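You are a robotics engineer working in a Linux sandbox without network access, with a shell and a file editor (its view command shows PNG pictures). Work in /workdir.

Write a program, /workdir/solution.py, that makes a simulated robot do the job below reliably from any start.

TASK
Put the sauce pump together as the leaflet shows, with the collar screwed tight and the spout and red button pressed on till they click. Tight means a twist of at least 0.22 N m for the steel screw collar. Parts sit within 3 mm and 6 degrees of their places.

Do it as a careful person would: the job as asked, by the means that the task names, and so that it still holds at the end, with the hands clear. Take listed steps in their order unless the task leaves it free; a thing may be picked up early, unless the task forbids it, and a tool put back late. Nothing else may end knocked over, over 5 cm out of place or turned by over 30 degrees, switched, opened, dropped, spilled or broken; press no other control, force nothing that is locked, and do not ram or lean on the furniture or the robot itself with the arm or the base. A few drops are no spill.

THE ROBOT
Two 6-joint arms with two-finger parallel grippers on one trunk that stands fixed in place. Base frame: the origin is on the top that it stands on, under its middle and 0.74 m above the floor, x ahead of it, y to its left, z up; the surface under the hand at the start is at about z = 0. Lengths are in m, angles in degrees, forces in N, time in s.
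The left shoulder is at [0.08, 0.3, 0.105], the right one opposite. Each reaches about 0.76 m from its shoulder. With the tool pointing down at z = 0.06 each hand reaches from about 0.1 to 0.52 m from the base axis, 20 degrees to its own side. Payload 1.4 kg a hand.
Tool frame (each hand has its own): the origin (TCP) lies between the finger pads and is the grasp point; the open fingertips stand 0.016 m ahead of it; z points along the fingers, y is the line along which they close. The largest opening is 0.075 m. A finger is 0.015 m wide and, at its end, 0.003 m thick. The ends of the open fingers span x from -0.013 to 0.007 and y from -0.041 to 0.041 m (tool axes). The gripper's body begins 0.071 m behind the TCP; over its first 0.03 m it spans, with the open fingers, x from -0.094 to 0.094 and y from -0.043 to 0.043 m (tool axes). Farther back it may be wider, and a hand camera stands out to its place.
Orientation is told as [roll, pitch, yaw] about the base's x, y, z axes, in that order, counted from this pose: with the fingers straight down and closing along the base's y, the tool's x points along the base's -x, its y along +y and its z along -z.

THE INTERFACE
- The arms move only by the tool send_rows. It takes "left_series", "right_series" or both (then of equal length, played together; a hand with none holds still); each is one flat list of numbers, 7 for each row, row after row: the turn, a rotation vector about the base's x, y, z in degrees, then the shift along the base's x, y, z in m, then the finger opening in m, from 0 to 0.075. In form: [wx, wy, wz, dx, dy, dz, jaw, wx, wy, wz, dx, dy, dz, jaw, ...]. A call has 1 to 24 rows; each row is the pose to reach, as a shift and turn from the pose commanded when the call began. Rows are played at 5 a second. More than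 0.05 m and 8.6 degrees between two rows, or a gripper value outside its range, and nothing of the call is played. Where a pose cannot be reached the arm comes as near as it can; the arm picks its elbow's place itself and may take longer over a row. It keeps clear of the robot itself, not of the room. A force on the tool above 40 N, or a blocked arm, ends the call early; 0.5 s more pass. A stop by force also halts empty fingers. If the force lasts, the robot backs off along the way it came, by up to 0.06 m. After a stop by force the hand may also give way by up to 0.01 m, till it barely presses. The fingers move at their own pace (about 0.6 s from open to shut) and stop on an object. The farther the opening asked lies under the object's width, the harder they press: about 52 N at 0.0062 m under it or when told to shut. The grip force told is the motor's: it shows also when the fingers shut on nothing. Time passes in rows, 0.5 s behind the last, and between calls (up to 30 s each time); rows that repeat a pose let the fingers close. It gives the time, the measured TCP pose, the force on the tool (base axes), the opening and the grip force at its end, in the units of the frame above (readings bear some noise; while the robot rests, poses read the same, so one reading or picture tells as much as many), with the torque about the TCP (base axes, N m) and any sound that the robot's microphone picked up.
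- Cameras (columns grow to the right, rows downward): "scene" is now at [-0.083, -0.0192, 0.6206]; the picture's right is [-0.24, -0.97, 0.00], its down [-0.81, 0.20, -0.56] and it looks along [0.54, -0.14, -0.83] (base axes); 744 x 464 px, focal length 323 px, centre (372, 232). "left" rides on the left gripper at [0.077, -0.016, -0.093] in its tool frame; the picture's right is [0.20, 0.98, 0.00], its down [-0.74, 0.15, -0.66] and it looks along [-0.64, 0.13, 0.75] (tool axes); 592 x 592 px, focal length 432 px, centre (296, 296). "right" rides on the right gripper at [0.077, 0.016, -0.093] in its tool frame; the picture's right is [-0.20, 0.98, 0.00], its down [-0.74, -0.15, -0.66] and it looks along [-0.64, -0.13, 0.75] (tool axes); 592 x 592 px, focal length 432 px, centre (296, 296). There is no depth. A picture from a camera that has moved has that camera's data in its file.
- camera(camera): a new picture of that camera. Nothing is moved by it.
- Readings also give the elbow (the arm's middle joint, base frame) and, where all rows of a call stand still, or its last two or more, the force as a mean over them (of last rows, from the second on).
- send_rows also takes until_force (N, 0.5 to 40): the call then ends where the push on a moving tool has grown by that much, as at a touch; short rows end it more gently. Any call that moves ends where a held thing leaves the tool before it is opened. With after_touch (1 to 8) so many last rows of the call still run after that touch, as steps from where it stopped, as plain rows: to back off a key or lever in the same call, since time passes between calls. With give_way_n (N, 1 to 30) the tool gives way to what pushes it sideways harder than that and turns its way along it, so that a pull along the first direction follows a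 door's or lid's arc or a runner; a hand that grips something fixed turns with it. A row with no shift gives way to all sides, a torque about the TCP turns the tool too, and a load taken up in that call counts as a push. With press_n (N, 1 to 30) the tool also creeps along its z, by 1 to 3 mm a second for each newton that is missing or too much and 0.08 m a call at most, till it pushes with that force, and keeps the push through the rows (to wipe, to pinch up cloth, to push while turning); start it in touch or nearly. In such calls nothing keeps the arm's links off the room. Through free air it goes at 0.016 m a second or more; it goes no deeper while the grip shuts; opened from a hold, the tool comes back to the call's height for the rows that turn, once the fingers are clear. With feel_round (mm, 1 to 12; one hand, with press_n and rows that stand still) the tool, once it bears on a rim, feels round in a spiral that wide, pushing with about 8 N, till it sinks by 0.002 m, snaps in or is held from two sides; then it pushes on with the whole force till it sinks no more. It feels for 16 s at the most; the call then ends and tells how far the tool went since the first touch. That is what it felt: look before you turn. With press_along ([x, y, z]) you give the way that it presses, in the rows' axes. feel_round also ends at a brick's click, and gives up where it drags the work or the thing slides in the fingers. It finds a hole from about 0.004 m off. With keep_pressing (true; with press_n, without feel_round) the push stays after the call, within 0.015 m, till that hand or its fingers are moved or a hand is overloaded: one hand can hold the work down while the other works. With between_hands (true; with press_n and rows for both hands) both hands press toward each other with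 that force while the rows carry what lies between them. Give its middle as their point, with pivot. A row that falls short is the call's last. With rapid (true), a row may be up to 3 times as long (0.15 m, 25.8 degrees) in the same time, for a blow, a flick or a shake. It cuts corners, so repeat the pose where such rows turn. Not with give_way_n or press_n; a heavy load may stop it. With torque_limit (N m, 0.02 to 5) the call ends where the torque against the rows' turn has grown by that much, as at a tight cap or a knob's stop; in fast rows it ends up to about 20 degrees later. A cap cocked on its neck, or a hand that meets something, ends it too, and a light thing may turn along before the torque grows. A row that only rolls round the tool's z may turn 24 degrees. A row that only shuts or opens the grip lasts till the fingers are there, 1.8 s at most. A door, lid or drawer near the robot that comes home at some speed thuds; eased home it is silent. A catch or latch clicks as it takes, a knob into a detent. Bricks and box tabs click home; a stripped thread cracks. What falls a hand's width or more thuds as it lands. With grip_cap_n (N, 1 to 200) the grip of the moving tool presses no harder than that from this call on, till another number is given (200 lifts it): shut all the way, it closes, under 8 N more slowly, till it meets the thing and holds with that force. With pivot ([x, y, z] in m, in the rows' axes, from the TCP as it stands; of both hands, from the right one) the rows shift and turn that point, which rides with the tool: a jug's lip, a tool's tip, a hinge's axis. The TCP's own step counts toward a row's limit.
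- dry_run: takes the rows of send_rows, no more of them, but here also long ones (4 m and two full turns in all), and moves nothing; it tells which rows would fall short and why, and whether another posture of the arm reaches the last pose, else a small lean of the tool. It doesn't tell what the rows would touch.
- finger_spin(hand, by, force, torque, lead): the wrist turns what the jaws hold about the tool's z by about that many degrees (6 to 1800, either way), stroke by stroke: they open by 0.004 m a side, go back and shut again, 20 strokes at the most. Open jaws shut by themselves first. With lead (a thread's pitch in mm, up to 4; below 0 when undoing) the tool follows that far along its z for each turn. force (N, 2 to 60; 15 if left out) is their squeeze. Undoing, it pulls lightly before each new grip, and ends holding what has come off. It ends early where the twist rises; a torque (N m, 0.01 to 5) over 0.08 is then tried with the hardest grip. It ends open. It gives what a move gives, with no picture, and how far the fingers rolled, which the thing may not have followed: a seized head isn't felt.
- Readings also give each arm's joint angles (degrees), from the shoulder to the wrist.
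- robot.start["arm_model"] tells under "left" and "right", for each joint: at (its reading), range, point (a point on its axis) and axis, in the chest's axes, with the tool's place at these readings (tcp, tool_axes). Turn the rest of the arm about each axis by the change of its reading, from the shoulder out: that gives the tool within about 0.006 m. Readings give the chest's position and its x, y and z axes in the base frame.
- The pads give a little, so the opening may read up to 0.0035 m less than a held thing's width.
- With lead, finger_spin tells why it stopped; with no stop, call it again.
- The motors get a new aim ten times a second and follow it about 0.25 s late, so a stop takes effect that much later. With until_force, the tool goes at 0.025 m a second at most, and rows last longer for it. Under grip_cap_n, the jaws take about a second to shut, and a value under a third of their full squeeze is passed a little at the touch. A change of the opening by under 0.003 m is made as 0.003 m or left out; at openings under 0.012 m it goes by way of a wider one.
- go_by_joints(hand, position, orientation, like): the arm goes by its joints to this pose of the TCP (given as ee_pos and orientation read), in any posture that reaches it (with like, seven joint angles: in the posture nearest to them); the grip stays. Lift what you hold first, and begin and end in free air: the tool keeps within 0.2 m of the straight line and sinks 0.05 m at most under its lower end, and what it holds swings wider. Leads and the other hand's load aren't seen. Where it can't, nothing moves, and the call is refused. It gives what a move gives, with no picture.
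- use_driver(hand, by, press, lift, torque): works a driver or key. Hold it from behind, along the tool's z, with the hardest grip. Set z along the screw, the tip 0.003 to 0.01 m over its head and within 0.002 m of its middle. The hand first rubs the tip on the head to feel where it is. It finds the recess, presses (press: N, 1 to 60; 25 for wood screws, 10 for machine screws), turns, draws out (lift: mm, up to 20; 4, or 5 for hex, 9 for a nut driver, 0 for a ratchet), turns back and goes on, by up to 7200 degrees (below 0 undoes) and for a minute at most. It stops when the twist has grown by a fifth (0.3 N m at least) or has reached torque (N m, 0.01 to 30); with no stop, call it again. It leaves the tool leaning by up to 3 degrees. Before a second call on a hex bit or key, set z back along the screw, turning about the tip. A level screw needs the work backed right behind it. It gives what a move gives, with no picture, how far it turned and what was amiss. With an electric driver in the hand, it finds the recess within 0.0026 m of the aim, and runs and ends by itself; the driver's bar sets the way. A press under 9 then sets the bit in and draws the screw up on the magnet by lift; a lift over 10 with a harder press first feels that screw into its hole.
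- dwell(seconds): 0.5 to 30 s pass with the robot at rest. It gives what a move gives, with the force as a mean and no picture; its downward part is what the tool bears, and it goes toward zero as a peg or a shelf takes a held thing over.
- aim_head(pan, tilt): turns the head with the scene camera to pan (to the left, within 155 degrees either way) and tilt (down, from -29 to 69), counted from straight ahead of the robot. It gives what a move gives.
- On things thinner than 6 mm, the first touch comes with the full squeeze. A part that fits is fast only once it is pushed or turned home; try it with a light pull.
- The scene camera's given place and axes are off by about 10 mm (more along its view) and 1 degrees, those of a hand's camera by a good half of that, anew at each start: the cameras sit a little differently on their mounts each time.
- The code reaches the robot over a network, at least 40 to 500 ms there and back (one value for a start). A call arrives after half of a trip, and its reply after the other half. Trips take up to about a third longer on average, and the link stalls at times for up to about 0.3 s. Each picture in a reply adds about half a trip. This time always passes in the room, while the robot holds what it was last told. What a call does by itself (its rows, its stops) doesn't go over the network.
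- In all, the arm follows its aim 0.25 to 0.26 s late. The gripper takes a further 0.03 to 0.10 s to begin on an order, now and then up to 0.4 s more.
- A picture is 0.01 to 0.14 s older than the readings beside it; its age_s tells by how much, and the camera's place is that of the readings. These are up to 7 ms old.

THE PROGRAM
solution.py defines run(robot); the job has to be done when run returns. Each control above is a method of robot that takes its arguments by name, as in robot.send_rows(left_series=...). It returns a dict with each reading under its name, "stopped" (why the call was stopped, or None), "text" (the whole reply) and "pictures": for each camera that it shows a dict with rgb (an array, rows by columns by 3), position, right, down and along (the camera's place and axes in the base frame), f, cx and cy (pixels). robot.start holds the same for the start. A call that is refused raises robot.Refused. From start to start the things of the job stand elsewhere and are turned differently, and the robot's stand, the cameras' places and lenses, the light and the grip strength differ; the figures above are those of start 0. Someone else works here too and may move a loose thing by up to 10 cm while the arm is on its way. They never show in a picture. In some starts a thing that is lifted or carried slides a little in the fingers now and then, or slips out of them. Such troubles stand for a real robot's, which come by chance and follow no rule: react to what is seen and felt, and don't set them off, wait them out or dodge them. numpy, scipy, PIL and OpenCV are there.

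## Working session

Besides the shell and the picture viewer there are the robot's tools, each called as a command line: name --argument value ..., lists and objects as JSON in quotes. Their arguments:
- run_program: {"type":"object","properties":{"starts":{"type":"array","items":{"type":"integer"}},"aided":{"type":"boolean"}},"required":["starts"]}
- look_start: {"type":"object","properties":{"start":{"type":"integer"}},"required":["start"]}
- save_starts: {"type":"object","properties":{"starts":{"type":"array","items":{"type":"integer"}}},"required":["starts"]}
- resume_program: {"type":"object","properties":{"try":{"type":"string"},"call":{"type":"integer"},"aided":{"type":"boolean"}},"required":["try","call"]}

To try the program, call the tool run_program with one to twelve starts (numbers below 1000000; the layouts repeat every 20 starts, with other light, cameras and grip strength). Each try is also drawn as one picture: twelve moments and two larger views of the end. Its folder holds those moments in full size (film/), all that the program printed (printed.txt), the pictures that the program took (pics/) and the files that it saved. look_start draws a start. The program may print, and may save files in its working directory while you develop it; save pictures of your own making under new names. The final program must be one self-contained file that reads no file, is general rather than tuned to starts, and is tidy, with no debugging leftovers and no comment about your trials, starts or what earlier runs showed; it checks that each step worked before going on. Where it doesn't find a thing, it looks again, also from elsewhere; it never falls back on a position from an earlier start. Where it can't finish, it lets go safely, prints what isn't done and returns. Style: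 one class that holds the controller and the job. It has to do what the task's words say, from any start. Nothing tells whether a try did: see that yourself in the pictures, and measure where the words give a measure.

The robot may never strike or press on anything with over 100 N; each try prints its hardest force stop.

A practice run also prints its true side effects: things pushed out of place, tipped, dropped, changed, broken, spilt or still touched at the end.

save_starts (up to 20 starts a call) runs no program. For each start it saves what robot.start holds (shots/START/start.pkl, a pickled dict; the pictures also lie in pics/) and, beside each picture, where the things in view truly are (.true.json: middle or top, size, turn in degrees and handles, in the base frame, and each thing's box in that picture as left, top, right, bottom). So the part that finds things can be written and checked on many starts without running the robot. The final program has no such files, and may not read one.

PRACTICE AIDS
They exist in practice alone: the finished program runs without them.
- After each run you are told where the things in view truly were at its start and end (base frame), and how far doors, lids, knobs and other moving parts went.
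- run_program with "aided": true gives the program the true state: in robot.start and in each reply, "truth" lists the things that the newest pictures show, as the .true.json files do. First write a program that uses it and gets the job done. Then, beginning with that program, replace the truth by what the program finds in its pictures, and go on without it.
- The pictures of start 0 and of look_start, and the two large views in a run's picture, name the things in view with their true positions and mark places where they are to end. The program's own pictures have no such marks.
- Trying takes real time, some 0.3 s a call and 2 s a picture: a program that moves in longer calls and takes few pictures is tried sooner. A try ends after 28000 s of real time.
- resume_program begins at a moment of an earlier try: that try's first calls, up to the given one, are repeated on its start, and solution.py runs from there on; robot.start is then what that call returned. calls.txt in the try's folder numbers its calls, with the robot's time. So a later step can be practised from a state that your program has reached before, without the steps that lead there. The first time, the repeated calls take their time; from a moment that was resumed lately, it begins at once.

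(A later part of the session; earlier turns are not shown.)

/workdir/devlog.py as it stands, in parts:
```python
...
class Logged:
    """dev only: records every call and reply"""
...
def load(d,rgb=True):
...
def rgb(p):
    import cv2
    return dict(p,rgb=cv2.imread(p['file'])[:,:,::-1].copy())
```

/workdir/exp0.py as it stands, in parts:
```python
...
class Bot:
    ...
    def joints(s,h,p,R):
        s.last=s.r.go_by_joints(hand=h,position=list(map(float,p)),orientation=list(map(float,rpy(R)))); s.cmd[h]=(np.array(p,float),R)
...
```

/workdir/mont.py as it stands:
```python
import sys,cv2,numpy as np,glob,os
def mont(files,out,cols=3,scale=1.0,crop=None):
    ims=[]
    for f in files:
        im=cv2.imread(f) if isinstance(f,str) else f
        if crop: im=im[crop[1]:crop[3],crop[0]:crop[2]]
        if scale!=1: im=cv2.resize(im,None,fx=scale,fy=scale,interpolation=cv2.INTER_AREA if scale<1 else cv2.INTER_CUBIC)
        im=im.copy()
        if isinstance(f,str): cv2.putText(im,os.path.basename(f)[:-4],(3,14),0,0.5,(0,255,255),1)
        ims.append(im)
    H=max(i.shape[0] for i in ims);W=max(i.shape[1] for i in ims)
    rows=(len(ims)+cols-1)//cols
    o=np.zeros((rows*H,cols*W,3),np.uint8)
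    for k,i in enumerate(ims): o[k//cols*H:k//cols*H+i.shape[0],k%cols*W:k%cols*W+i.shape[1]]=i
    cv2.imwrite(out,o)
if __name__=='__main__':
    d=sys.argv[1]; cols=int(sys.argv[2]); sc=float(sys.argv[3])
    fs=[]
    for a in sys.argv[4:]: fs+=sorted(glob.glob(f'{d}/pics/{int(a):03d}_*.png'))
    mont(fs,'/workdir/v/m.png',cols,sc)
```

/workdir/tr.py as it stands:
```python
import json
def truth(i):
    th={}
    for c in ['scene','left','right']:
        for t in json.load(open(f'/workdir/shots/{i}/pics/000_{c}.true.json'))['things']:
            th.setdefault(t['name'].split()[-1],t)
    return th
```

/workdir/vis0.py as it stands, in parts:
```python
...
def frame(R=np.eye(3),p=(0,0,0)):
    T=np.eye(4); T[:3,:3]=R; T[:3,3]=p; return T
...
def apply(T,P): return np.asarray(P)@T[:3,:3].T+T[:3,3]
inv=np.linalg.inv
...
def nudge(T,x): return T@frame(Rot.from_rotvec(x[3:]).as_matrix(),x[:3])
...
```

```bash
cd /workdir; cat > t5.py <<'E'
from vis0 import *; from devlog import *; import pickle; from kin import Arm,IDX
from scipy.optimize import least_squares
np.set_printoptions(suppress=True,linewidth=170,precision=2)
out=pickle.load(open('cams2.pkl','rb')); Z,F,X,M=pickle.load(open('fing.pkl','rb')); ci=0
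for d in ('runs/003_start10','runs/003_start18','runs/003_start14'):
  st=load(d,False)[0][3]
  for c in ('left','right'):
    A=Arm(st['arm_model'][c]); O=[o for o in out if o['d']==d and o['c']==c and o['q'][0]>.7 and o['q'][1]>280]
    mount=frame(M[c][:3,:3]@Rot.from_rotvec(X[ci,3:],degrees=True).as_matrix(),M[c][:3,3]+X[ci,:3]/1000); ci+=1
    def err(x,o):
        q=np.array(o['r'][c+'_joint angles'])[IDX]; p,R,pts,ax=A.fk(q,True)
        tau=np.array([np.cross(p-pts[i],[0,0,-1])@ax[i] for i in range(6)])
        p2,R2=A.fk(q+x[:6]+tau*x[12:18]+x[21:27]*(q-A.at)/100); T=frame(R2,p2+x[18:21]/1000)@inv(frame(R,p))@o['T0']@inv(M[c])@mount
        T=nudge(T,np.r_[x[6:9]/1000,np.radians(x[9:12])]); E=inv(T)@o['T']
        pt=np.array([0,0,.22])
        return np.r_[(apply(E,pt)-pt)*1000,Rot.from_matrix(E[:3,:3]).as_rotvec(degrees=True)*3]
    print(d,c,len(O)); z=1e-4
    for name,pr in (('j+t',[4]*6+[z]*12+[30]*3+[z]*6),('+mount',[4]*6+[1]*3+[.3]*3+[z]*6+[30]*3+[z]*6),('+sag+gain',[4]*6+[1]*3+[.3]*3+[4]*6+[30]*3+[2]*6)):
        pr=np.array(pr); r=least_squares(lambda y:np.r_[np.concatenate([err(y*pr,o) for o in O]),y*.5],np.zeros(27),loss='soft_l1'); x=r.x*pr
        e=np.array([err(x,o) for o in O])/[1,1,1,3,3,3]
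        print('  ',name,'rms',np.sqrt((e**2).mean(0)),'x',x[pr>.01].round(1),'home err',((A.fk(A.at+x[:6])[0]-A.tcp)*1000+x[18:21]).round(1) if name=='j+t' else '')
E
python3 t5.py
```

```text
runs/003_start10 left 17
   j+t rms [0.61 1.4  0.43 0.17 0.28 0.32] x [ 0.3 -0.1  0.2  0.5  0.8 -0.9  1.4 -1.8 -2.3] home err [-1.2 -0.6 -1.9]
   +mount rms [0.62 1.32 0.44 0.14 0.28 0.33] x [ 0.2 -0.   0.3  0.3  0.6 -0.9 -0.3  0.5 -0.9 -0.1  0.1  0.2  1.5 -1.6 -2.3] home err 
   +sag+gain rms [0.62 0.98 0.42 0.09 0.22 0.34] x [ 0.4 -0.6 -0.3 -0.1  0.6 -1.  -0.6  0.3  0.3 -0.   0.1  0.2 -0.   1.8  2.7  2.2 -0.6  0.  -0.5 -0.1 -0.1 -0.5 -0.9  0.   0.9 -0.8  0.1] home err 
runs/003_start10 right 18
   j+t rms [0.63 1.06 1.37 0.43 0.19 0.21] x [ 0.5 -0.  -0.3  3.2  0.7  1.  12.3  0.1 -4.2] home err [-0.2  1.5  0.1]
   +mount rms [0.61 0.98 1.37 0.4  0.2  0.22] x [ 0.4  0.  -0.1  3.   0.5  1.   0.1  0.  -0.8 -0.1 -0.1 -0.1 12.4  0.  -3.7] home err 
   +sag+gain rms [0.61 0.85 1.28 0.29 0.18 0.19] x [ 0.4 -1.8  1.   2.7  0.4  0.9  0.4 -0.4 -0.2 -0.2 -0.1 -0.2 -0.   5.  -3.1  3.7  4.6  0.  12.  -0.3 -2.5 -0.1 -1.2  0.1 -0.  -1.   0.1] home err 
runs/003_start18 left 14
   j+t rms [0.71 1.05 0.87 0.29 0.14 0.22] x [-0.2  0.5 -0.1  8.2 -0.8  1.4 33.5  2.7 -7.7] home err [ 0.4  0.8 -0.7]
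   +mount rms [0.48 1.07 0.78 0.3  0.14 0.18] x [-0.5  0.7  0.4  7.5 -0.6  1.2  0.1  0.2 -1.8  0.  -0.2 -0.2 32.3  1.9 -5.8] home err 
   +sag+gain rms [0.49 0.83 0.59 0.19 0.14 0.11] x [-0.8 -0.5  0.5  7.4 -0.7  1.1  0.2 -0.3 -0.3 -0.  -0.  -0.1  0.   1.3  1.3  1.   3.1 -0.1 32.6  1.2 -4.5  0.6 -2.3 -1.3 -0.7 -2.1  0.2] home err 
runs/003_start18 right 17
   j+t rms [0.61 1.1  0.44 0.39 0.21 0.28] x [ 0.  -0.2 -0.4  0.  -0.1  2.6 -2.8 -0.5 -2.3] home err [-1.3  1.9  0.2]
   +mount rms [0.59 0.92 0.44 0.35 0.22 0.29] x [-0.1 -0.1 -0.2 -0.2 -0.3  2.5  0.5  1.1 -1.4 -0.2 -0.1 -0.1 -3.  -0.6 -2.7] home err 
   +sag+gain rms [0.59 0.72 0.36 0.27 0.19 0.26] x [-0.2 -1.2  0.8 -1.1 -0.5  2.4  0.6  0.1  0.3 -0.2 -0.2 -0.3 -0.   1.8  0.4  1.7  3.6  0.  -3.8 -0.6  1.6 -0.1 -0.9 -1.  -0.6 -0.3 -0.1] home err 
runs/003_start14 left 13
   j+t rms [1.61 0.84 2.26 0.34 0.57 0.26] x [  0.7  -1.3   0.5  -4.8   1.2   2.3 -17.9   4.4   0.5] home err [-0.2  1.7  3.1]
   +mount rms [1.44 0.9  2.13 0.35 0.56 0.26] x [  0.4  -1.2   1.8  -6.    1.    2.1  -0.4   2.   -3.   -0.3  -0.1   0.  -18.7   3.9   3.2] home err 
   +sag+gain rms [1.37 0.72 2.02 0.3  0.57 0.28] x [  0.2   1.7  -2.   -3.    1.    1.8   0.3   0.3  -0.5  -0.5  -0.   -0.1  -0.   -6.2   0.4   2.5   2.4  -0.  -20.4   2.4  -7.   -0.1   1.6  -0.7  -2.5  -1.8  -0.1] home err 
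runs/003_start14 right 17
   j+t rms [0.56 0.98 0.95 0.52 0.35 0.4 ] x [  0.4  -0.   -0.4  -1.9   0.5   3.6 -10.2  -2.9   0.3] home err [-0.5  0.8  0.5]
   +mount rms [0.6  0.8  0.9  0.45 0.36 0.41] x [  0.2   0.   -0.3  -2.1   0.1   3.5   0.9   0.9  -0.9  -0.2  -0.2  -0.4 -10.4  -3.3  -0.4] home err 
   +sag+gain rms [0.67 0.65 0.87 0.37 0.35 0.34] x [-0.  -1.5  1.  -2.6 -0.   3.5  1.  -0.3  0.7 -0.2 -0.2 -0.5 -0.   3.1 -2.   3.7  1.9  0.  -9.9 -2.6  1.8  0.2 -0.  -0.1 -0.7 -0.6  0.1] home err 
```

```bash
cd /workdir; mkdir -p src
cat > src/a_geom.py <<'E'
"""Put a sauce pump together with two arms: jar, lid, barrel, ball, spring, piston, collar, spout, button.

Things are found by fitting their known shapes to the edges in the pictures. The same fits calibrate
the arms, and steer each part over its place while the idle hand watches from the side.
Poses are 4 x 4 matrices, lengths are in m and angles in degrees.
"""
from collections import namedtuple
from functools import lru_cache
from itertools import product
from types import SimpleNamespace

import cv2
import numpy as np
from numpy.linalg import inv, norm
from scipy.spatial.transform import Rotation

X, Y, Z = np.eye(3)
SIDE = {"left": 1, "right": -1}
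OTHER = {"left": "right", "right": "left"}


# ---------------------------------------------------------------------------------------------- poses

def unit(v):
    return np.asarray(v, float) / (norm(v, axis=-1, keepdims=True) + 1e-12)


def pose(place=(0, 0, 0), turn=np.eye(3)):
    """A pose, or a stack of them, from a place and a rotation matrix."""
    place, turn = np.asarray(place, float), np.asarray(turn, float)
    out = np.zeros(np.broadcast_shapes(place.shape[:-1], turn.shape[:-2]) + (4, 4))
    out[..., :3, :3], out[..., :3, 3], out[..., 3, 3] = turn, place, 1
    return out


def spin(axis, degrees):
    """The rotation about an axis by an angle, or a stack of them."""
    x, y, z = unit(axis)
    cross = np.array([[0, -z, y], [z, 0, -x], [-y, x, 0]])
    angle = np.radians(degrees)[..., None, None]
    return np.eye(3) + np.sin(angle) * cross + (1 - np.cos(angle)) * (cross @ cross)


def turned(axis, degrees):
    return pose(turn=spin(axis, degrees))


def turn_of(vector):
    return spin(vector, norm(vector))


def vector_of(turn):
    return Rotation.from_matrix(turn[..., :3, :3]).as_rotvec(degrees=True)


def carry(frame, points):
    """Points given in a frame, or in each of a stack of frames, as seen from outside."""
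    points = np.asarray(points, float)
    origin = frame[..., :3, 3] if points.ndim == 1 else frame[..., None, :3, 3]
    return points @ np.swapaxes(frame[..., :3, :3], -1, -2) + origin


def nudged(frame, step, pivot=(0, 0, 0)):
    """The frame shifted by step[:3] and turned by step[3:] about one of its points, in the outer axes."""
    turn, centre = turn_of(step[3:]), carry(frame, pivot)
    return pose(centre + step[:3] - turn @ centre, turn) @ frame


def between(first, last, share):
    """The poses at these shares of the straight way from one pose to another."""
    share = np.asarray(share, float)
    twist = vector_of(last[:3, :3] @ first[:3, :3].T)
    return pose(first[:3, 3] + share[..., None] * (last - first)[:3, 3], spin(twist, share * norm(twist)) @ first[:3, :3])


def bearing(direction):
    return np.degrees(np.arctan2(direction[..., 1], direction[..., 0]))


def slant(frame):
    return np.degrees(np.arccos(np.clip(frame[..., 2, 2], -1, 1)))


def wrapped(degrees, period=360):
    return (degrees + period / 2) % period - period / 2


def tool_turn(azimuth, lean):
    """The tool's axes when its fingers point down, leaning towards an azimuth with the camera behind."""
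    return spin(Z, azimuth) @ spin(Y, -np.asarray(lean, float)) @ np.diag([-1., 1, -1])


# ----------------------------------------------------------------------------------------------- arms

UPPER_ARM, FOREARM, FOREARM_RISE, WRIST = 0.264, 0.245, 0.060, 0.074
SHOULDER = np.array([0.02, 0, 0.105])
TOOL = pose((0.1663, 0, -0.0441), spin(Y, 90))
JOINT_LOW = np.array([-140, -86, -86, -86, -80, -115.])
JOINT_HIGH = np.array([140, 116, 83, 86, 80, 115.])


def arm_foot(hand):
    return np.array([0.06, 0.3 * SIDE[hand], 0])


def forward(joints):
    """The tool's pose, and the places of shoulder, elbow and the two wrist joints, from the arm's foot."""
    q = np.asarray(joints, float)
    shoulder = turned(Z, q[..., 0]) @ pose(SHOULDER, spin(Y, q[..., 1]))
    elbow = shoulder @ pose(UPPER_ARM * Z, spin(Y, q[..., 2]))
    wrist = elbow @ pose((FOREARM, 0, FOREARM_RISE), spin(Y, q[..., 3]))
    hand = wrist @ pose(WRIST * X, spin(Z, q[..., 4]) @ spin(X, q[..., 5]))
    return hand @ TOOL, np.stack([link[..., :3, 3] for link in (shoulder, elbow, wrist, hand)], -2)


def inverse(tool):
    """The joint angles for a tool pose given from the arm's foot; NaN where it is too far."""
    hand = tool @ inv(TOOL)
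    swing = bearing(hand[..., :3, 3])
    hand = turned(Z, -swing) @ hand
    pitch = np.arctan2(-hand[..., 2, 0], hand[..., 0, 0])
    yaw = np.arcsin(np.clip(hand[..., 1, 0], -1, 1))
    roll = np.arctan2(-hand[..., 1, 2], hand[..., 1, 1])
    out = hand[..., 0, 3] - WRIST * np.cos(pitch) - SHOULDER[0]
    up = hand[..., 2, 3] + WRIST * np.sin(pitch) - SHOULDER[2]
    length = np.hypot(FOREARM, FOREARM_RISE)
    cosine = (out ** 2 + up ** 2 - UPPER_ARM ** 2 - length ** 2) / (2 * UPPER_ARM * length)
    bend = np.arccos(np.where(np.abs(cosine) < 1, cosine, np.nan))
    shoulder = np.arctan2(out, up) - np.arctan2(length * np.sin(bend), UPPER_ARM + length * np.cos(bend))
    elbow = bend - np.arctan2(FOREARM, FOREARM_RISE)
    angles = np.degrees([shoulder, elbow, pitch - shoulder - elbow, yaw, roll])
    return np.stack([swing, *wrapped(angles)], -1)


def joint_room(joints):
    """Degrees left to the nearest end of a joint's range; negative where the pose is out of reach."""
    return np.nan_to_num(np.minimum(joints - JOINT_LOW, JOINT_HIGH - joints).min(-1), nan=-99)


OPEN = 0.075
# Cross-sections of a finger from its tip back: z, highest x, lowest x, inner y, outer y.
FINGER = np.array([[16, 6.3, -4.2, 0.3, 3.1], [8, 7.2, -10.6, 0, 3.9], [-3, 6.9, -20.4, 0.3, 6], [-15, 7.6, -31, 1, 8.1],
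                   [-30, 7.4, -44.1, 1.8, 14.7], [-45, 7.5, -56, 2.4, 20.9], [-60, 7.6, -68, 3, 26.6],
                   [-71, 7.6, -80, 3, 28]]) / 1000


def finger_corners(opening):
    """The corners of both fingers' cross-sections in the tool frame: finger, section, corner, xyz."""
    return np.array([[[(row[i], side * (opening / 2 + row[j]), row[0]) for i in (1, 2) for j in (3, 4)]
                      for row in FINGER] for side in (1, -1)])


def beads(first, last, count, radius):
    return np.c_[np.linspace(first, last, count), np.full(count, radius)]


def hand_beads(hand, opening):
    """Spheres (x, y, z, radius) that wrap the fingers, the gripper and its camera, in the tool frame."""
    corners = finger_corners(opening)
    middles = (corners[:, 1:] + corners[:, :-1]) / 2
    skin = np.concatenate([corners, middles], 1)
    outer = np.concatenate([skin[:, 2:, 1] * share + skin[:, 2:, 3] * (1 - share) for share in (1 / 3, 2 / 3)], 1)
    points = np.vstack([skin.reshape(-1, 3), outer.reshape(-1, 3)])
    camera = (0.084, -0.017 * SIDE[hand], -0.101)
    plate = [beads((-0.081, y, -0.086), (0, y, -0.086), 5, 0.016) for y in (-0.031, 0, 0.031)]
    return np.vstack([np.c_[points, np.zeros(len(points))], *plate, beads(camera, camera, 1, 0.017),
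                      beads((-0.01, 0, -0.125), camera, 8, 0.008), beads((-0.044, 0, -0.115), (-0.044, 0, -0.166), 3, 0.037)])


def link_beads(places):
    """Spheres that wrap an arm's links, from the places of its joints."""
    foot = places[..., :1, :] * (1, 1, 0)
    ends = np.concatenate([foot, places], -2)
    parts = [np.linspace(ends[..., k, :], ends[..., k + 1, :], count, axis=-2) for k, count in enumerate((3, 8, 8, 3))]
    centres = np.concatenate(parts, -2)
    return np.concatenate([centres, np.full(centres.shape[:-1] + (1,), 0.05)], -1)


# --------------------------------------------------------------------------------------------- things

# A piece is a rounded rectangle (half sides a and b, grown by radius) drawn out from low to high along z.
Piece = namedtuple("Piece", "radius low high bore a b frame", defaults=(0, 0, 0, None))
BOARD_TOP = 0.012
SHAPES = {
    "board": (Piece(0.001, 0, 0.0114, 0, 0.129, 0.379),),
    "leaflet": (Piece(0.001, -0.002, 0, 0, 0.1475, 0.209, pose((0.0667, 0, 0.1337), spin(Y, -63))),),
    "jar": (Piece(0.012, 0.002, 0.112, 0.0095, 0.048, 0.038),),
    "lid": (Piece(0.014, 0.0092, 0.0118, 0, 0.048, 0.038), Piece(0.0197, 0.012, 0.0338, 0.0155)),
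    "barrel": (Piece(0.015, 0.0008, 0.099), Piece(0.019, 0.0985, 0.105, 0.0124)),
    "rest": (Piece(0.02, 0.0005, 0.0103),),
    "ball": (Piece(0.008, 0, 0.016),),
    "spring": (Piece(0.012, 0, 0.055),),
    "piston": (Piece(0.0119, 0.0007, 0.0145), Piece(0.0058, 0.0145, 0.0795)),
    "collar": (Piece(0.0245, 0.0007, 0.0248), Piece(0.023, 0.025, 0.026, 0.0064)),
    "spout": (Piece(0.016, 0.0008, 0.0257), Piece(0.0045, 0.026, 0.0337),
              Piece(0.0045, 0.015, 0.062, frame=pose((0, 0, 0.02), spin(X, 90))),
              Piece(0.0045, 0, 0.018, frame=pose((0, -0.062, 0.02), spin(X, 135)))),
    "button": (Piece(0.02, 0.0008, 0.012), Piece(0.017, 0.0149, 0.015)),
}


def middle(name):
    return Z * (0.008 if name == "ball" else max(piece.high for piece in SHAPES[name] if piece.frame is None) / 2)


def within(piece, points):
    return points if piece.frame is None else (points - piece.frame[:3, 3]) @ piece.frame[:3, :3]


def without(piece, points):
    return points if piece.frame is None else carry(piece.frame, points)


@lru_cache(maxsize=4096)
def rim(radius, a, b, step):
    """Points about a step apart round a rounded rectangle, and the outward normals there."""
    count = max(3, int(np.pi / 2 * radius / step))
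    points, normals = [], []
    for k, (sx, sy) in enumerate(((1, 1), (-1, 1), (-1, -1), (1, -1))):
        angle = (k + (np.arange(count) + 0.5) / count) * np.pi / 2
        normals.append(np.c_[np.cos(angle), np.sin(angle)])
        points.append(normals[-1] * radius + (sx * a, sy * b))
        half, out = (a, b)[k % 2], np.array(((0, 1), (-1, 0), (0, -1), (1, 0))[k], float)
        along = np.linspace(-half, half, 2 * int(2 * half / step) + 1)[1::2]
        normals.append(np.tile(out, (len(along), 1)))
        points.append(out * ((b, a)[k % 2] + radius) + along[:, None] * np.abs(out[::-1]))
    return np.vstack(points), np.vstack(normals)


def at_height(points, height):
    return np.column_stack([points, np.full(len(points), height)])


@lru_cache(maxsize=64)
def skin(name):
    """Points on a thing's surface, one array for each piece."""
    out = []
    for piece in SHAPES[name]:
        ring = rim(piece.radius, piece.a, piece.b, 0.006 + piece.b / 8)[0]
        heights = np.linspace(piece.low, piece.high, 2 + int((piece.high - piece.low) / 0.012))
        out.append(without(piece, np.vstack([at_height(ring, height) for height in heights])))
    return out


def distance(name, points, hollow=False):
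    """The signed distance from points, given in a thing's frame, to the thing."""
    out = np.inf
    for piece in SHAPES[name]:
        local = within(piece, points)
        x, y = np.abs(local[..., 0]) - piece.a, np.abs(local[..., 1]) - piece.b
        core = np.hypot(np.maximum(x, 0), np.maximum(y, 0)) + np.minimum(np.maximum(x, y), 0)
        side = np.maximum(core - piece.radius, piece.bore - core) if hollow else core - piece.radius
        end = np.maximum(piece.low - local[..., 2], local[..., 2] - piece.high)
        out = np.minimum(out, np.hypot(np.maximum(side, 0), np.maximum(end, 0)) + np.minimum(np.maximum(side, end), 0))
    return out


def floor_under(board, points):
    """The height of the board or the table under points."""
    piece, local = SHAPES["board"][0], carry(inv(board), points)
    return BOARD_TOP * ((np.abs(local[..., 0]) < piece.a + 0.001) & (np.abs(local[..., 1]) < piece.b + 0.001))


def board_edge(board, point):
    """How far a point lies inside the board's nearest edge, and that edge's outward direction."""
    piece, local = SHAPES["board"][0], carry(inv(board), point)
    depth = np.array([piece.a, piece.b]) - np.abs(local[:2])
    k = depth.argmin()
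    return depth[k], board[:3, k] * np.sign(local[k])


def settled(name, frame, board):
    """The pose lowered or raised till the thing touches the board or the table."""
    points = carry(frame, np.vstack(skin(name)))
    return pose(Z * (floor_under(board, points) - points[:, 2]).max() - Z * min(SHAPES[name][0].low, 0.002) * 0) @ frame
E
cat > t7.py <<'E'
exec(open('src/a_geom.py').read())
from devlog import *
L=load('runs/003_start18',False); E=[]
for n,nm,kw,r in L:
    if 't' in r:
        for h in SIDE:
            T=pose(np.array(r[h+'_ee_pos'])-arm_foot(h),Rotation.from_euler('xyz',r[h+'_orientation'],degrees=True).as_matrix()@np.diag([-1.,1,-1]))
            q=inverse(T); j=np.array(r[h+'_joint angles'])[[0,1,3,4,5,6]]
            E.append(np.r_[q[1]-j[1],q[2]-j[2]+90,q[3]-j[3],abs(q[0])-abs(j[0]),abs(q[4])-abs(j[4]-90),abs(q[5])-abs(j[5]),np.abs(forward(q)[0]-T).max()])
print(np.mean(E,0).round(3),np.std(E,0).round(3))
E
python3 t7.py
```

```text
[ 0.035 -0.048  0.024  0.008 -0.024 -0.005  0.   ] [0.048 0.059 0.049 0.04  0.051 0.052 0.   ]
```

```bash
cd /workdir && ls && cat src/a_geom.py
```

```text
__pycache__
cams.pkl
cams2.pkl
devlog.py
exp0.py
fing.pkl
fing.py
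kin.py
mont.py
pics
runs
sh.pkl
shots
solution.py
src
start0
t1.py
t2.py
t3.py
t4.py
t5.py
t6.py
t7.py
tr.py
v
vis0.py
"""Put a sauce pump together with two arms: jar, lid, barrel, ball, spring, piston, collar, spout, button.

Things are found by fitting their known shapes to the edges in the pictures. The same fits calibrate
the arms, and steer each part over its place while the idle hand watches from the side.
Poses are 4 x 4 matrices, lengths are in m and angles in degrees.
"""
from collections import namedtuple
from functools import lru_cache
from itertools import product
from types import SimpleNamespace

import cv2
import numpy as np
from numpy.linalg import inv, norm
from scipy.spatial.transform import Rotation

X, Y, Z = np.eye(3)
SIDE = {"left": 1, "right": -1}
OTHER = {"left": "right", "right": "left"}


# ---------------------------------------------------------------------------------------------- poses

def unit(v):
    return np.asarray(v, float) / (norm(v, axis=-1, keepdims=True) + 1e-12)


def pose(place=(0, 0, 0), turn=np.eye(3)):
    """A pose, or a stack of them, from a place and a rotation matrix."""
    place, turn = np.asarray(place, float), np.asarray(turn, float)
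    out = np.zeros(np.broadcast_shapes(place.shape[:-1], turn.shape[:-2]) + (4, 4))
    out[..., :3, :3], out[..., :3, 3], out[..., 3, 3] = turn, place, 1
    return out


def spin(axis, degrees):
    """The rotation about an axis by an angle, or a stack of them."""
    x, y, z = unit(axis)
    cross = np.array([[0, -z, y], [z, 0, -x], [-y, x, 0]])
    angle = np.radians(degrees)[..., None, None]
    return np.eye(3) + np.sin(angle) * cross + (1 - np.cos(angle)) * (cross @ cross)


def turned(axis, degrees):
    return pose(turn=spin(axis, degrees))


def turn_of(vector):
    return spin(vector, norm(vector))


def vector_of(turn):
    return Rotation.from_matrix(turn[..., :3, :3]).as_rotvec(degrees=True)


def carry(frame, points):
    """Points given in a frame, or in each of a stack of frames, as seen from outside."""
    points = np.asarray(points, float)
    origin = frame[..., :3, 3] if points.ndim == 1 else frame[..., None, :3, 3]
    return points @ np.swapaxes(frame[..., :3, :3], -1, -2) + origin


def nudged(frame, step, pivot=(0, 0, 0)):
    """The frame shifted by step[:3] and turned by step[3:] about one of its points, in the outer axes."""
    turn, centre = turn_of(step[3:]), carry(frame, pivot)
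    return pose(centre + step[:3] - turn @ centre, turn) @ frame


def between(first, last, share):
    """The poses at these shares of the straight way from one pose to another."""
    share = np.asarray(share, float)
    twist = vector_of(last[:3, :3] @ first[:3, :3].T)
    return pose(first[:3, 3] + share[..., None] * (last - first)[:3, 3], spin(twist, share * norm(twist)) @ first[:3, :3])


def bearing(direction):
    return np.degrees(np.arctan2(direction[..., 1], direction[..., 0]))


def slant(frame):
    return np.degrees(np.arccos(np.clip(frame[..., 2, 2], -1, 1)))


def wrapped(degrees, period=360):
    return (degrees + period / 2) % period - period / 2


def tool_turn(azimuth, lean):
    """The tool's axes when its fingers point down, leaning towards an azimuth with the camera behind."""
    return spin(Z, azimuth) @ spin(Y, -np.asarray(lean, float)) @ np.diag([-1., 1, -1])


# ----------------------------------------------------------------------------------------------- arms

UPPER_ARM, FOREARM, FOREARM_RISE, WRIST = 0.264, 0.245, 0.060, 0.074
SHOULDER = np.array([0.02, 0, 0.105])
TOOL = pose((0.1663, 0, -0.0441), spin(Y, 90))
JOINT_LOW = np.array([-140, -86, -86, -86, -80, -115.])
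JOINT_HIGH = np.array([140, 116, 83, 86, 80, 115.])


def arm_foot(hand):
    return np.array([0.06, 0.3 * SIDE[hand], 0])


def forward(joints):
    """The tool's pose, and the places of shoulder, elbow and the two wrist joints, from the arm's foot."""
    q = np.asarray(joints, float)
    shoulder = turned(Z, q[..., 0]) @ pose(SHOULDER, spin(Y, q[..., 1]))
    elbow = shoulder @ pose(UPPER_ARM * Z, spin(Y, q[..., 2]))
    wrist = elbow @ pose((FOREARM, 0, FOREARM_RISE), spin(Y, q[..., 3]))
    hand = wrist @ pose(WRIST * X, spin(Z, q[..., 4]) @ spin(X, q[..., 5]))
    return hand @ TOOL, np.stack([link[..., :3, 3] for link in (shoulder, elbow, wrist, hand)], -2)


def inverse(tool):
    """The joint angles for a tool pose given from the arm's foot; NaN where it is too far."""
    hand = tool @ inv(TOOL)
    swing = bearing(hand[..., :3, 3])
    hand = turned(Z, -swing) @ hand
    pitch = np.arctan2(-hand[..., 2, 0], hand[..., 0, 0])
    yaw = np.arcsin(np.clip(hand[..., 1, 0], -1, 1))
    roll = np.arctan2(-hand[..., 1, 2], hand[..., 1, 1])
    out = hand[..., 0, 3] - WRIST * np.cos(pitch) - SHOULDER[0]
    up = hand[..., 2, 3] + WRIST * np.sin(pitch) - SHOULDER[2]
    length = np.hypot(FOREARM, FOREARM_RISE)
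    cosine = (out ** 2 + up ** 2 - UPPER_ARM ** 2 - length ** 2) / (2 * UPPER_ARM * length)
    bend = np.arccos(np.where(np.abs(cosine) < 1, cosine, np.nan))
    shoulder = np.arctan2(out, up) - np.arctan2(length * np.sin(bend), UPPER_ARM + length * np.cos(bend))
    elbow = bend - np.arctan2(FOREARM, FOREARM_RISE)
    angles = np.degrees([shoulder, elbow, pitch - shoulder - elbow, yaw, roll])
    return np.stack([swing, *wrapped(angles)], -1)


def joint_room(joints):
    """Degrees left to the nearest end of a joint's range; negative where the pose is out of reach."""
    return np.nan_to_num(np.minimum(joints - JOINT_LOW, JOINT_HIGH - joints).min(-1), nan=-99)


OPEN = 0.075
# Cross-sections of a finger from its tip back: z, highest x, lowest x, inner y, outer y.
FINGER = np.array([[16, 6.3, -4.2, 0.3, 3.1], [8, 7.2, -10.6, 0, 3.9], [-3, 6.9, -20.4, 0.3, 6], [-15, 7.6, -31, 1, 8.1],
                   [-30, 7.4, -44.1, 1.8, 14.7], [-45, 7.5, -56, 2.4, 20.9], [-60, 7.6, -68, 3, 26.6],
                   [-71, 7.6, -80, 3, 28]]) / 1000


def finger_corners(opening):
    """The corners of both fingers' cross-sections in the tool frame: finger, section, corner, xyz."""
    return np.array([[[(row[i], side * (opening / 2 + row[j]), row[0]) for i in (1, 2) for j in (3, 4)]
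                      for row in FINGER] for side in (1, -1)])


def beads(first, last, count, radius):
    return np.c_[np.linspace(first, last, count), np.full(count, radius)]


def hand_beads(hand, opening):
    """Spheres (x, y, z, radius) that wrap the fingers, the gripper and its camera, in the tool frame."""
    corners = finger_corners(opening)
    middles = (corners[:, 1:] + corners[:, :-1]) / 2
    skin = np.concatenate([corners, middles], 1)
    outer = np.concatenate([skin[:, 2:, 1] * share + skin[:, 2:, 3] * (1 - share) for share in (1 / 3, 2 / 3)], 1)
    points = np.vstack([skin.reshape(-1, 3), outer.reshape(-1, 3)])
    camera = (0.084, -0.017 * SIDE[hand], -0.101)
    plate = [beads((-0.081, y, -0.086), (0, y, -0.086), 5, 0.016) for y in (-0.031, 0, 0.031)]
    return np.vstack([np.c_[points, np.zeros(len(points))], *plate, beads(camera, camera, 1, 0.017),
                      beads((-0.01, 0, -0.125), camera, 8, 0.008), beads((-0.044, 0, -0.115), (-0.044, 0, -0.166), 3, 0.037)])


def link_beads(places):
    """Spheres that wrap an arm's links, from the places of its joints."""
    foot = places[..., :1, :] * (1, 1, 0)
    ends = np.concatenate([foot, places], -2)
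    parts = [np.linspace(ends[..., k, :], ends[..., k + 1, :], count, axis=-2) for k, count in enumerate((3, 8, 8, 3))]
    centres = np.concatenate(parts, -2)
    return np.concatenate([centres, np.full(centres.shape[:-1] + (1,), 0.05)], -1)


# --------------------------------------------------------------------------------------------- things

# A piece is a rounded rectangle (half sides a and b, grown by radius) drawn out from low to high along z.
Piece = namedtuple("Piece", "radius low high bore a b frame", defaults=(0, 0, 0, None))
BOARD_TOP = 0.012
SHAPES = {
    "board": (Piece(0.001, 0, 0.0114, 0, 0.129, 0.379),),
    "leaflet": (Piece(0.001, -0.002, 0, 0, 0.1475, 0.209, pose((0.0667, 0, 0.1337), spin(Y, -63))),),
    "jar": (Piece(0.012, 0.002, 0.112, 0.0095, 0.048, 0.038),),
    "lid": (Piece(0.014, 0.0092, 0.0118, 0, 0.048, 0.038), Piece(0.0197, 0.012, 0.0338, 0.0155)),
    "barrel": (Piece(0.015, 0.0008, 0.099), Piece(0.019, 0.0985, 0.105, 0.0124)),
    "rest": (Piece(0.02, 0.0005, 0.0103),),
    "ball": (Piece(0.008, 0, 0.016),),
    "spring": (Piece(0.012, 0, 0.055),),
    "piston": (Piece(0.0119, 0.0007, 0.0145), Piece(0.0058, 0.0145, 0.0795)),
    "collar": (Piece(0.0245, 0.0007, 0.0248), Piece(0.023, 0.025, 0.026, 0.0064)),
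    "spout": (Piece(0.016, 0.0008, 0.0257), Piece(0.0045, 0.026, 0.0337),
              Piece(0.0045, 0.015, 0.062, frame=pose((0, 0, 0.02), spin(X, 90))),
              Piece(0.0045, 0, 0.018, frame=pose((0, -0.062, 0.02), spin(X, 135)))),
    "button": (Piece(0.02, 0.0008, 0.012), Piece(0.017, 0.0149, 0.015)),
}


def middle(name):
    return Z * (0.008 if name == "ball" else max(piece.high for piece in SHAPES[name] if piece.frame is None) / 2)


def within(piece, points):
    return points if piece.frame is None else (points - piece.frame[:3, 3]) @ piece.frame[:3, :3]


def without(piece, points):
    return points if piece.frame is None else carry(piece.frame, points)


@lru_cache(maxsize=4096)
def rim(radius, a, b, step):
    """Points about a step apart round a rounded rectangle, and the outward normals there."""
    count = max(3, int(np.pi / 2 * radius / step))
    points, normals = [], []
    for k, (sx, sy) in enumerate(((1, 1), (-1, 1), (-1, -1), (1, -1))):
        angle = (k + (np.arange(count) + 0.5) / count) * np.pi / 2
        normals.append(np.c_[np.cos(angle), np.sin(angle)])
        points.append(normals[-1] * radius + (sx * a, sy * b))
        half, out = (a, b)[k % 2], np.array(((0, 1), (-1, 0), (0, -1), (1, 0))[k], float)
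        along = np.linspace(-half, half, 2 * int(2 * half / step) + 1)[1::2]
        normals.append(np.tile(out, (len(along), 1)))
        points.append(out * ((b, a)[k % 2] + radius) + along[:, None] * np.abs(out[::-1]))
    return np.vstack(points), np.vstack(normals)


def at_height(points, height):
    return np.column_stack([points, np.full(len(points), height)])


@lru_cache(maxsize=64)
def skin(name):
    """Points on a thing's surface, one array for each piece."""
    out = []
    for piece in SHAPES[name]:
        ring = rim(piece.radius, piece.a, piece.b, 0.006 + piece.b / 8)[0]
        heights = np.linspace(piece.low, piece.high, 2 + int((piece.high - piece.low) / 0.012))
        out.append(without(piece, np.vstack([at_height(ring, height) for height in heights])))
    return out


def distance(name, points, hollow=False):
    """The signed distance from points, given in a thing's frame, to the thing."""
    out = np.inf
    for piece in SHAPES[name]:
        local = within(piece, points)
        x, y = np.abs(local[..., 0]) - piece.a, np.abs(local[..., 1]) - piece.b
        core = np.hypot(np.maximum(x, 0), np.maximum(y, 0)) + np.minimum(np.maximum(x, y), 0)
        side = np.maximum(core - piece.radius, piece.bore - core) if hollow else core - piece.radius
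        end = np.maximum(piece.low - local[..., 2], local[..., 2] - piece.high)
        out = np.minimum(out, np.hypot(np.maximum(side, 0), np.maximum(end, 0)) + np.minimum(np.maximum(side, end), 0))
    return out


def floor_under(board, points):
    """The height of the board or the table under points."""
    piece, local = SHAPES["board"][0], carry(inv(board), points)
    return BOARD_TOP * ((np.abs(local[..., 0]) < piece.a + 0.001) & (np.abs(local[..., 1]) < piece.b + 0.001))


def board_edge(board, point):
    """How far a point lies inside the board's nearest edge, and that edge's outward direction."""
    piece, local = SHAPES["board"][0], carry(inv(board), point)
    depth = np.array([piece.a, piece.b]) - np.abs(local[:2])
    k = depth.argmin()
    return depth[k], board[:3, k] * np.sign(local[k])


def settled(name, frame, board):
    """The pose lowered or raised till the thing touches the board or the table."""
    points = carry(frame, np.vstack(skin(name)))
    return pose(Z * (floor_under(board, points) - points[:, 2]).max() - Z * min(SHAPES[name][0].low, 0.002) * 0) @ frame
```

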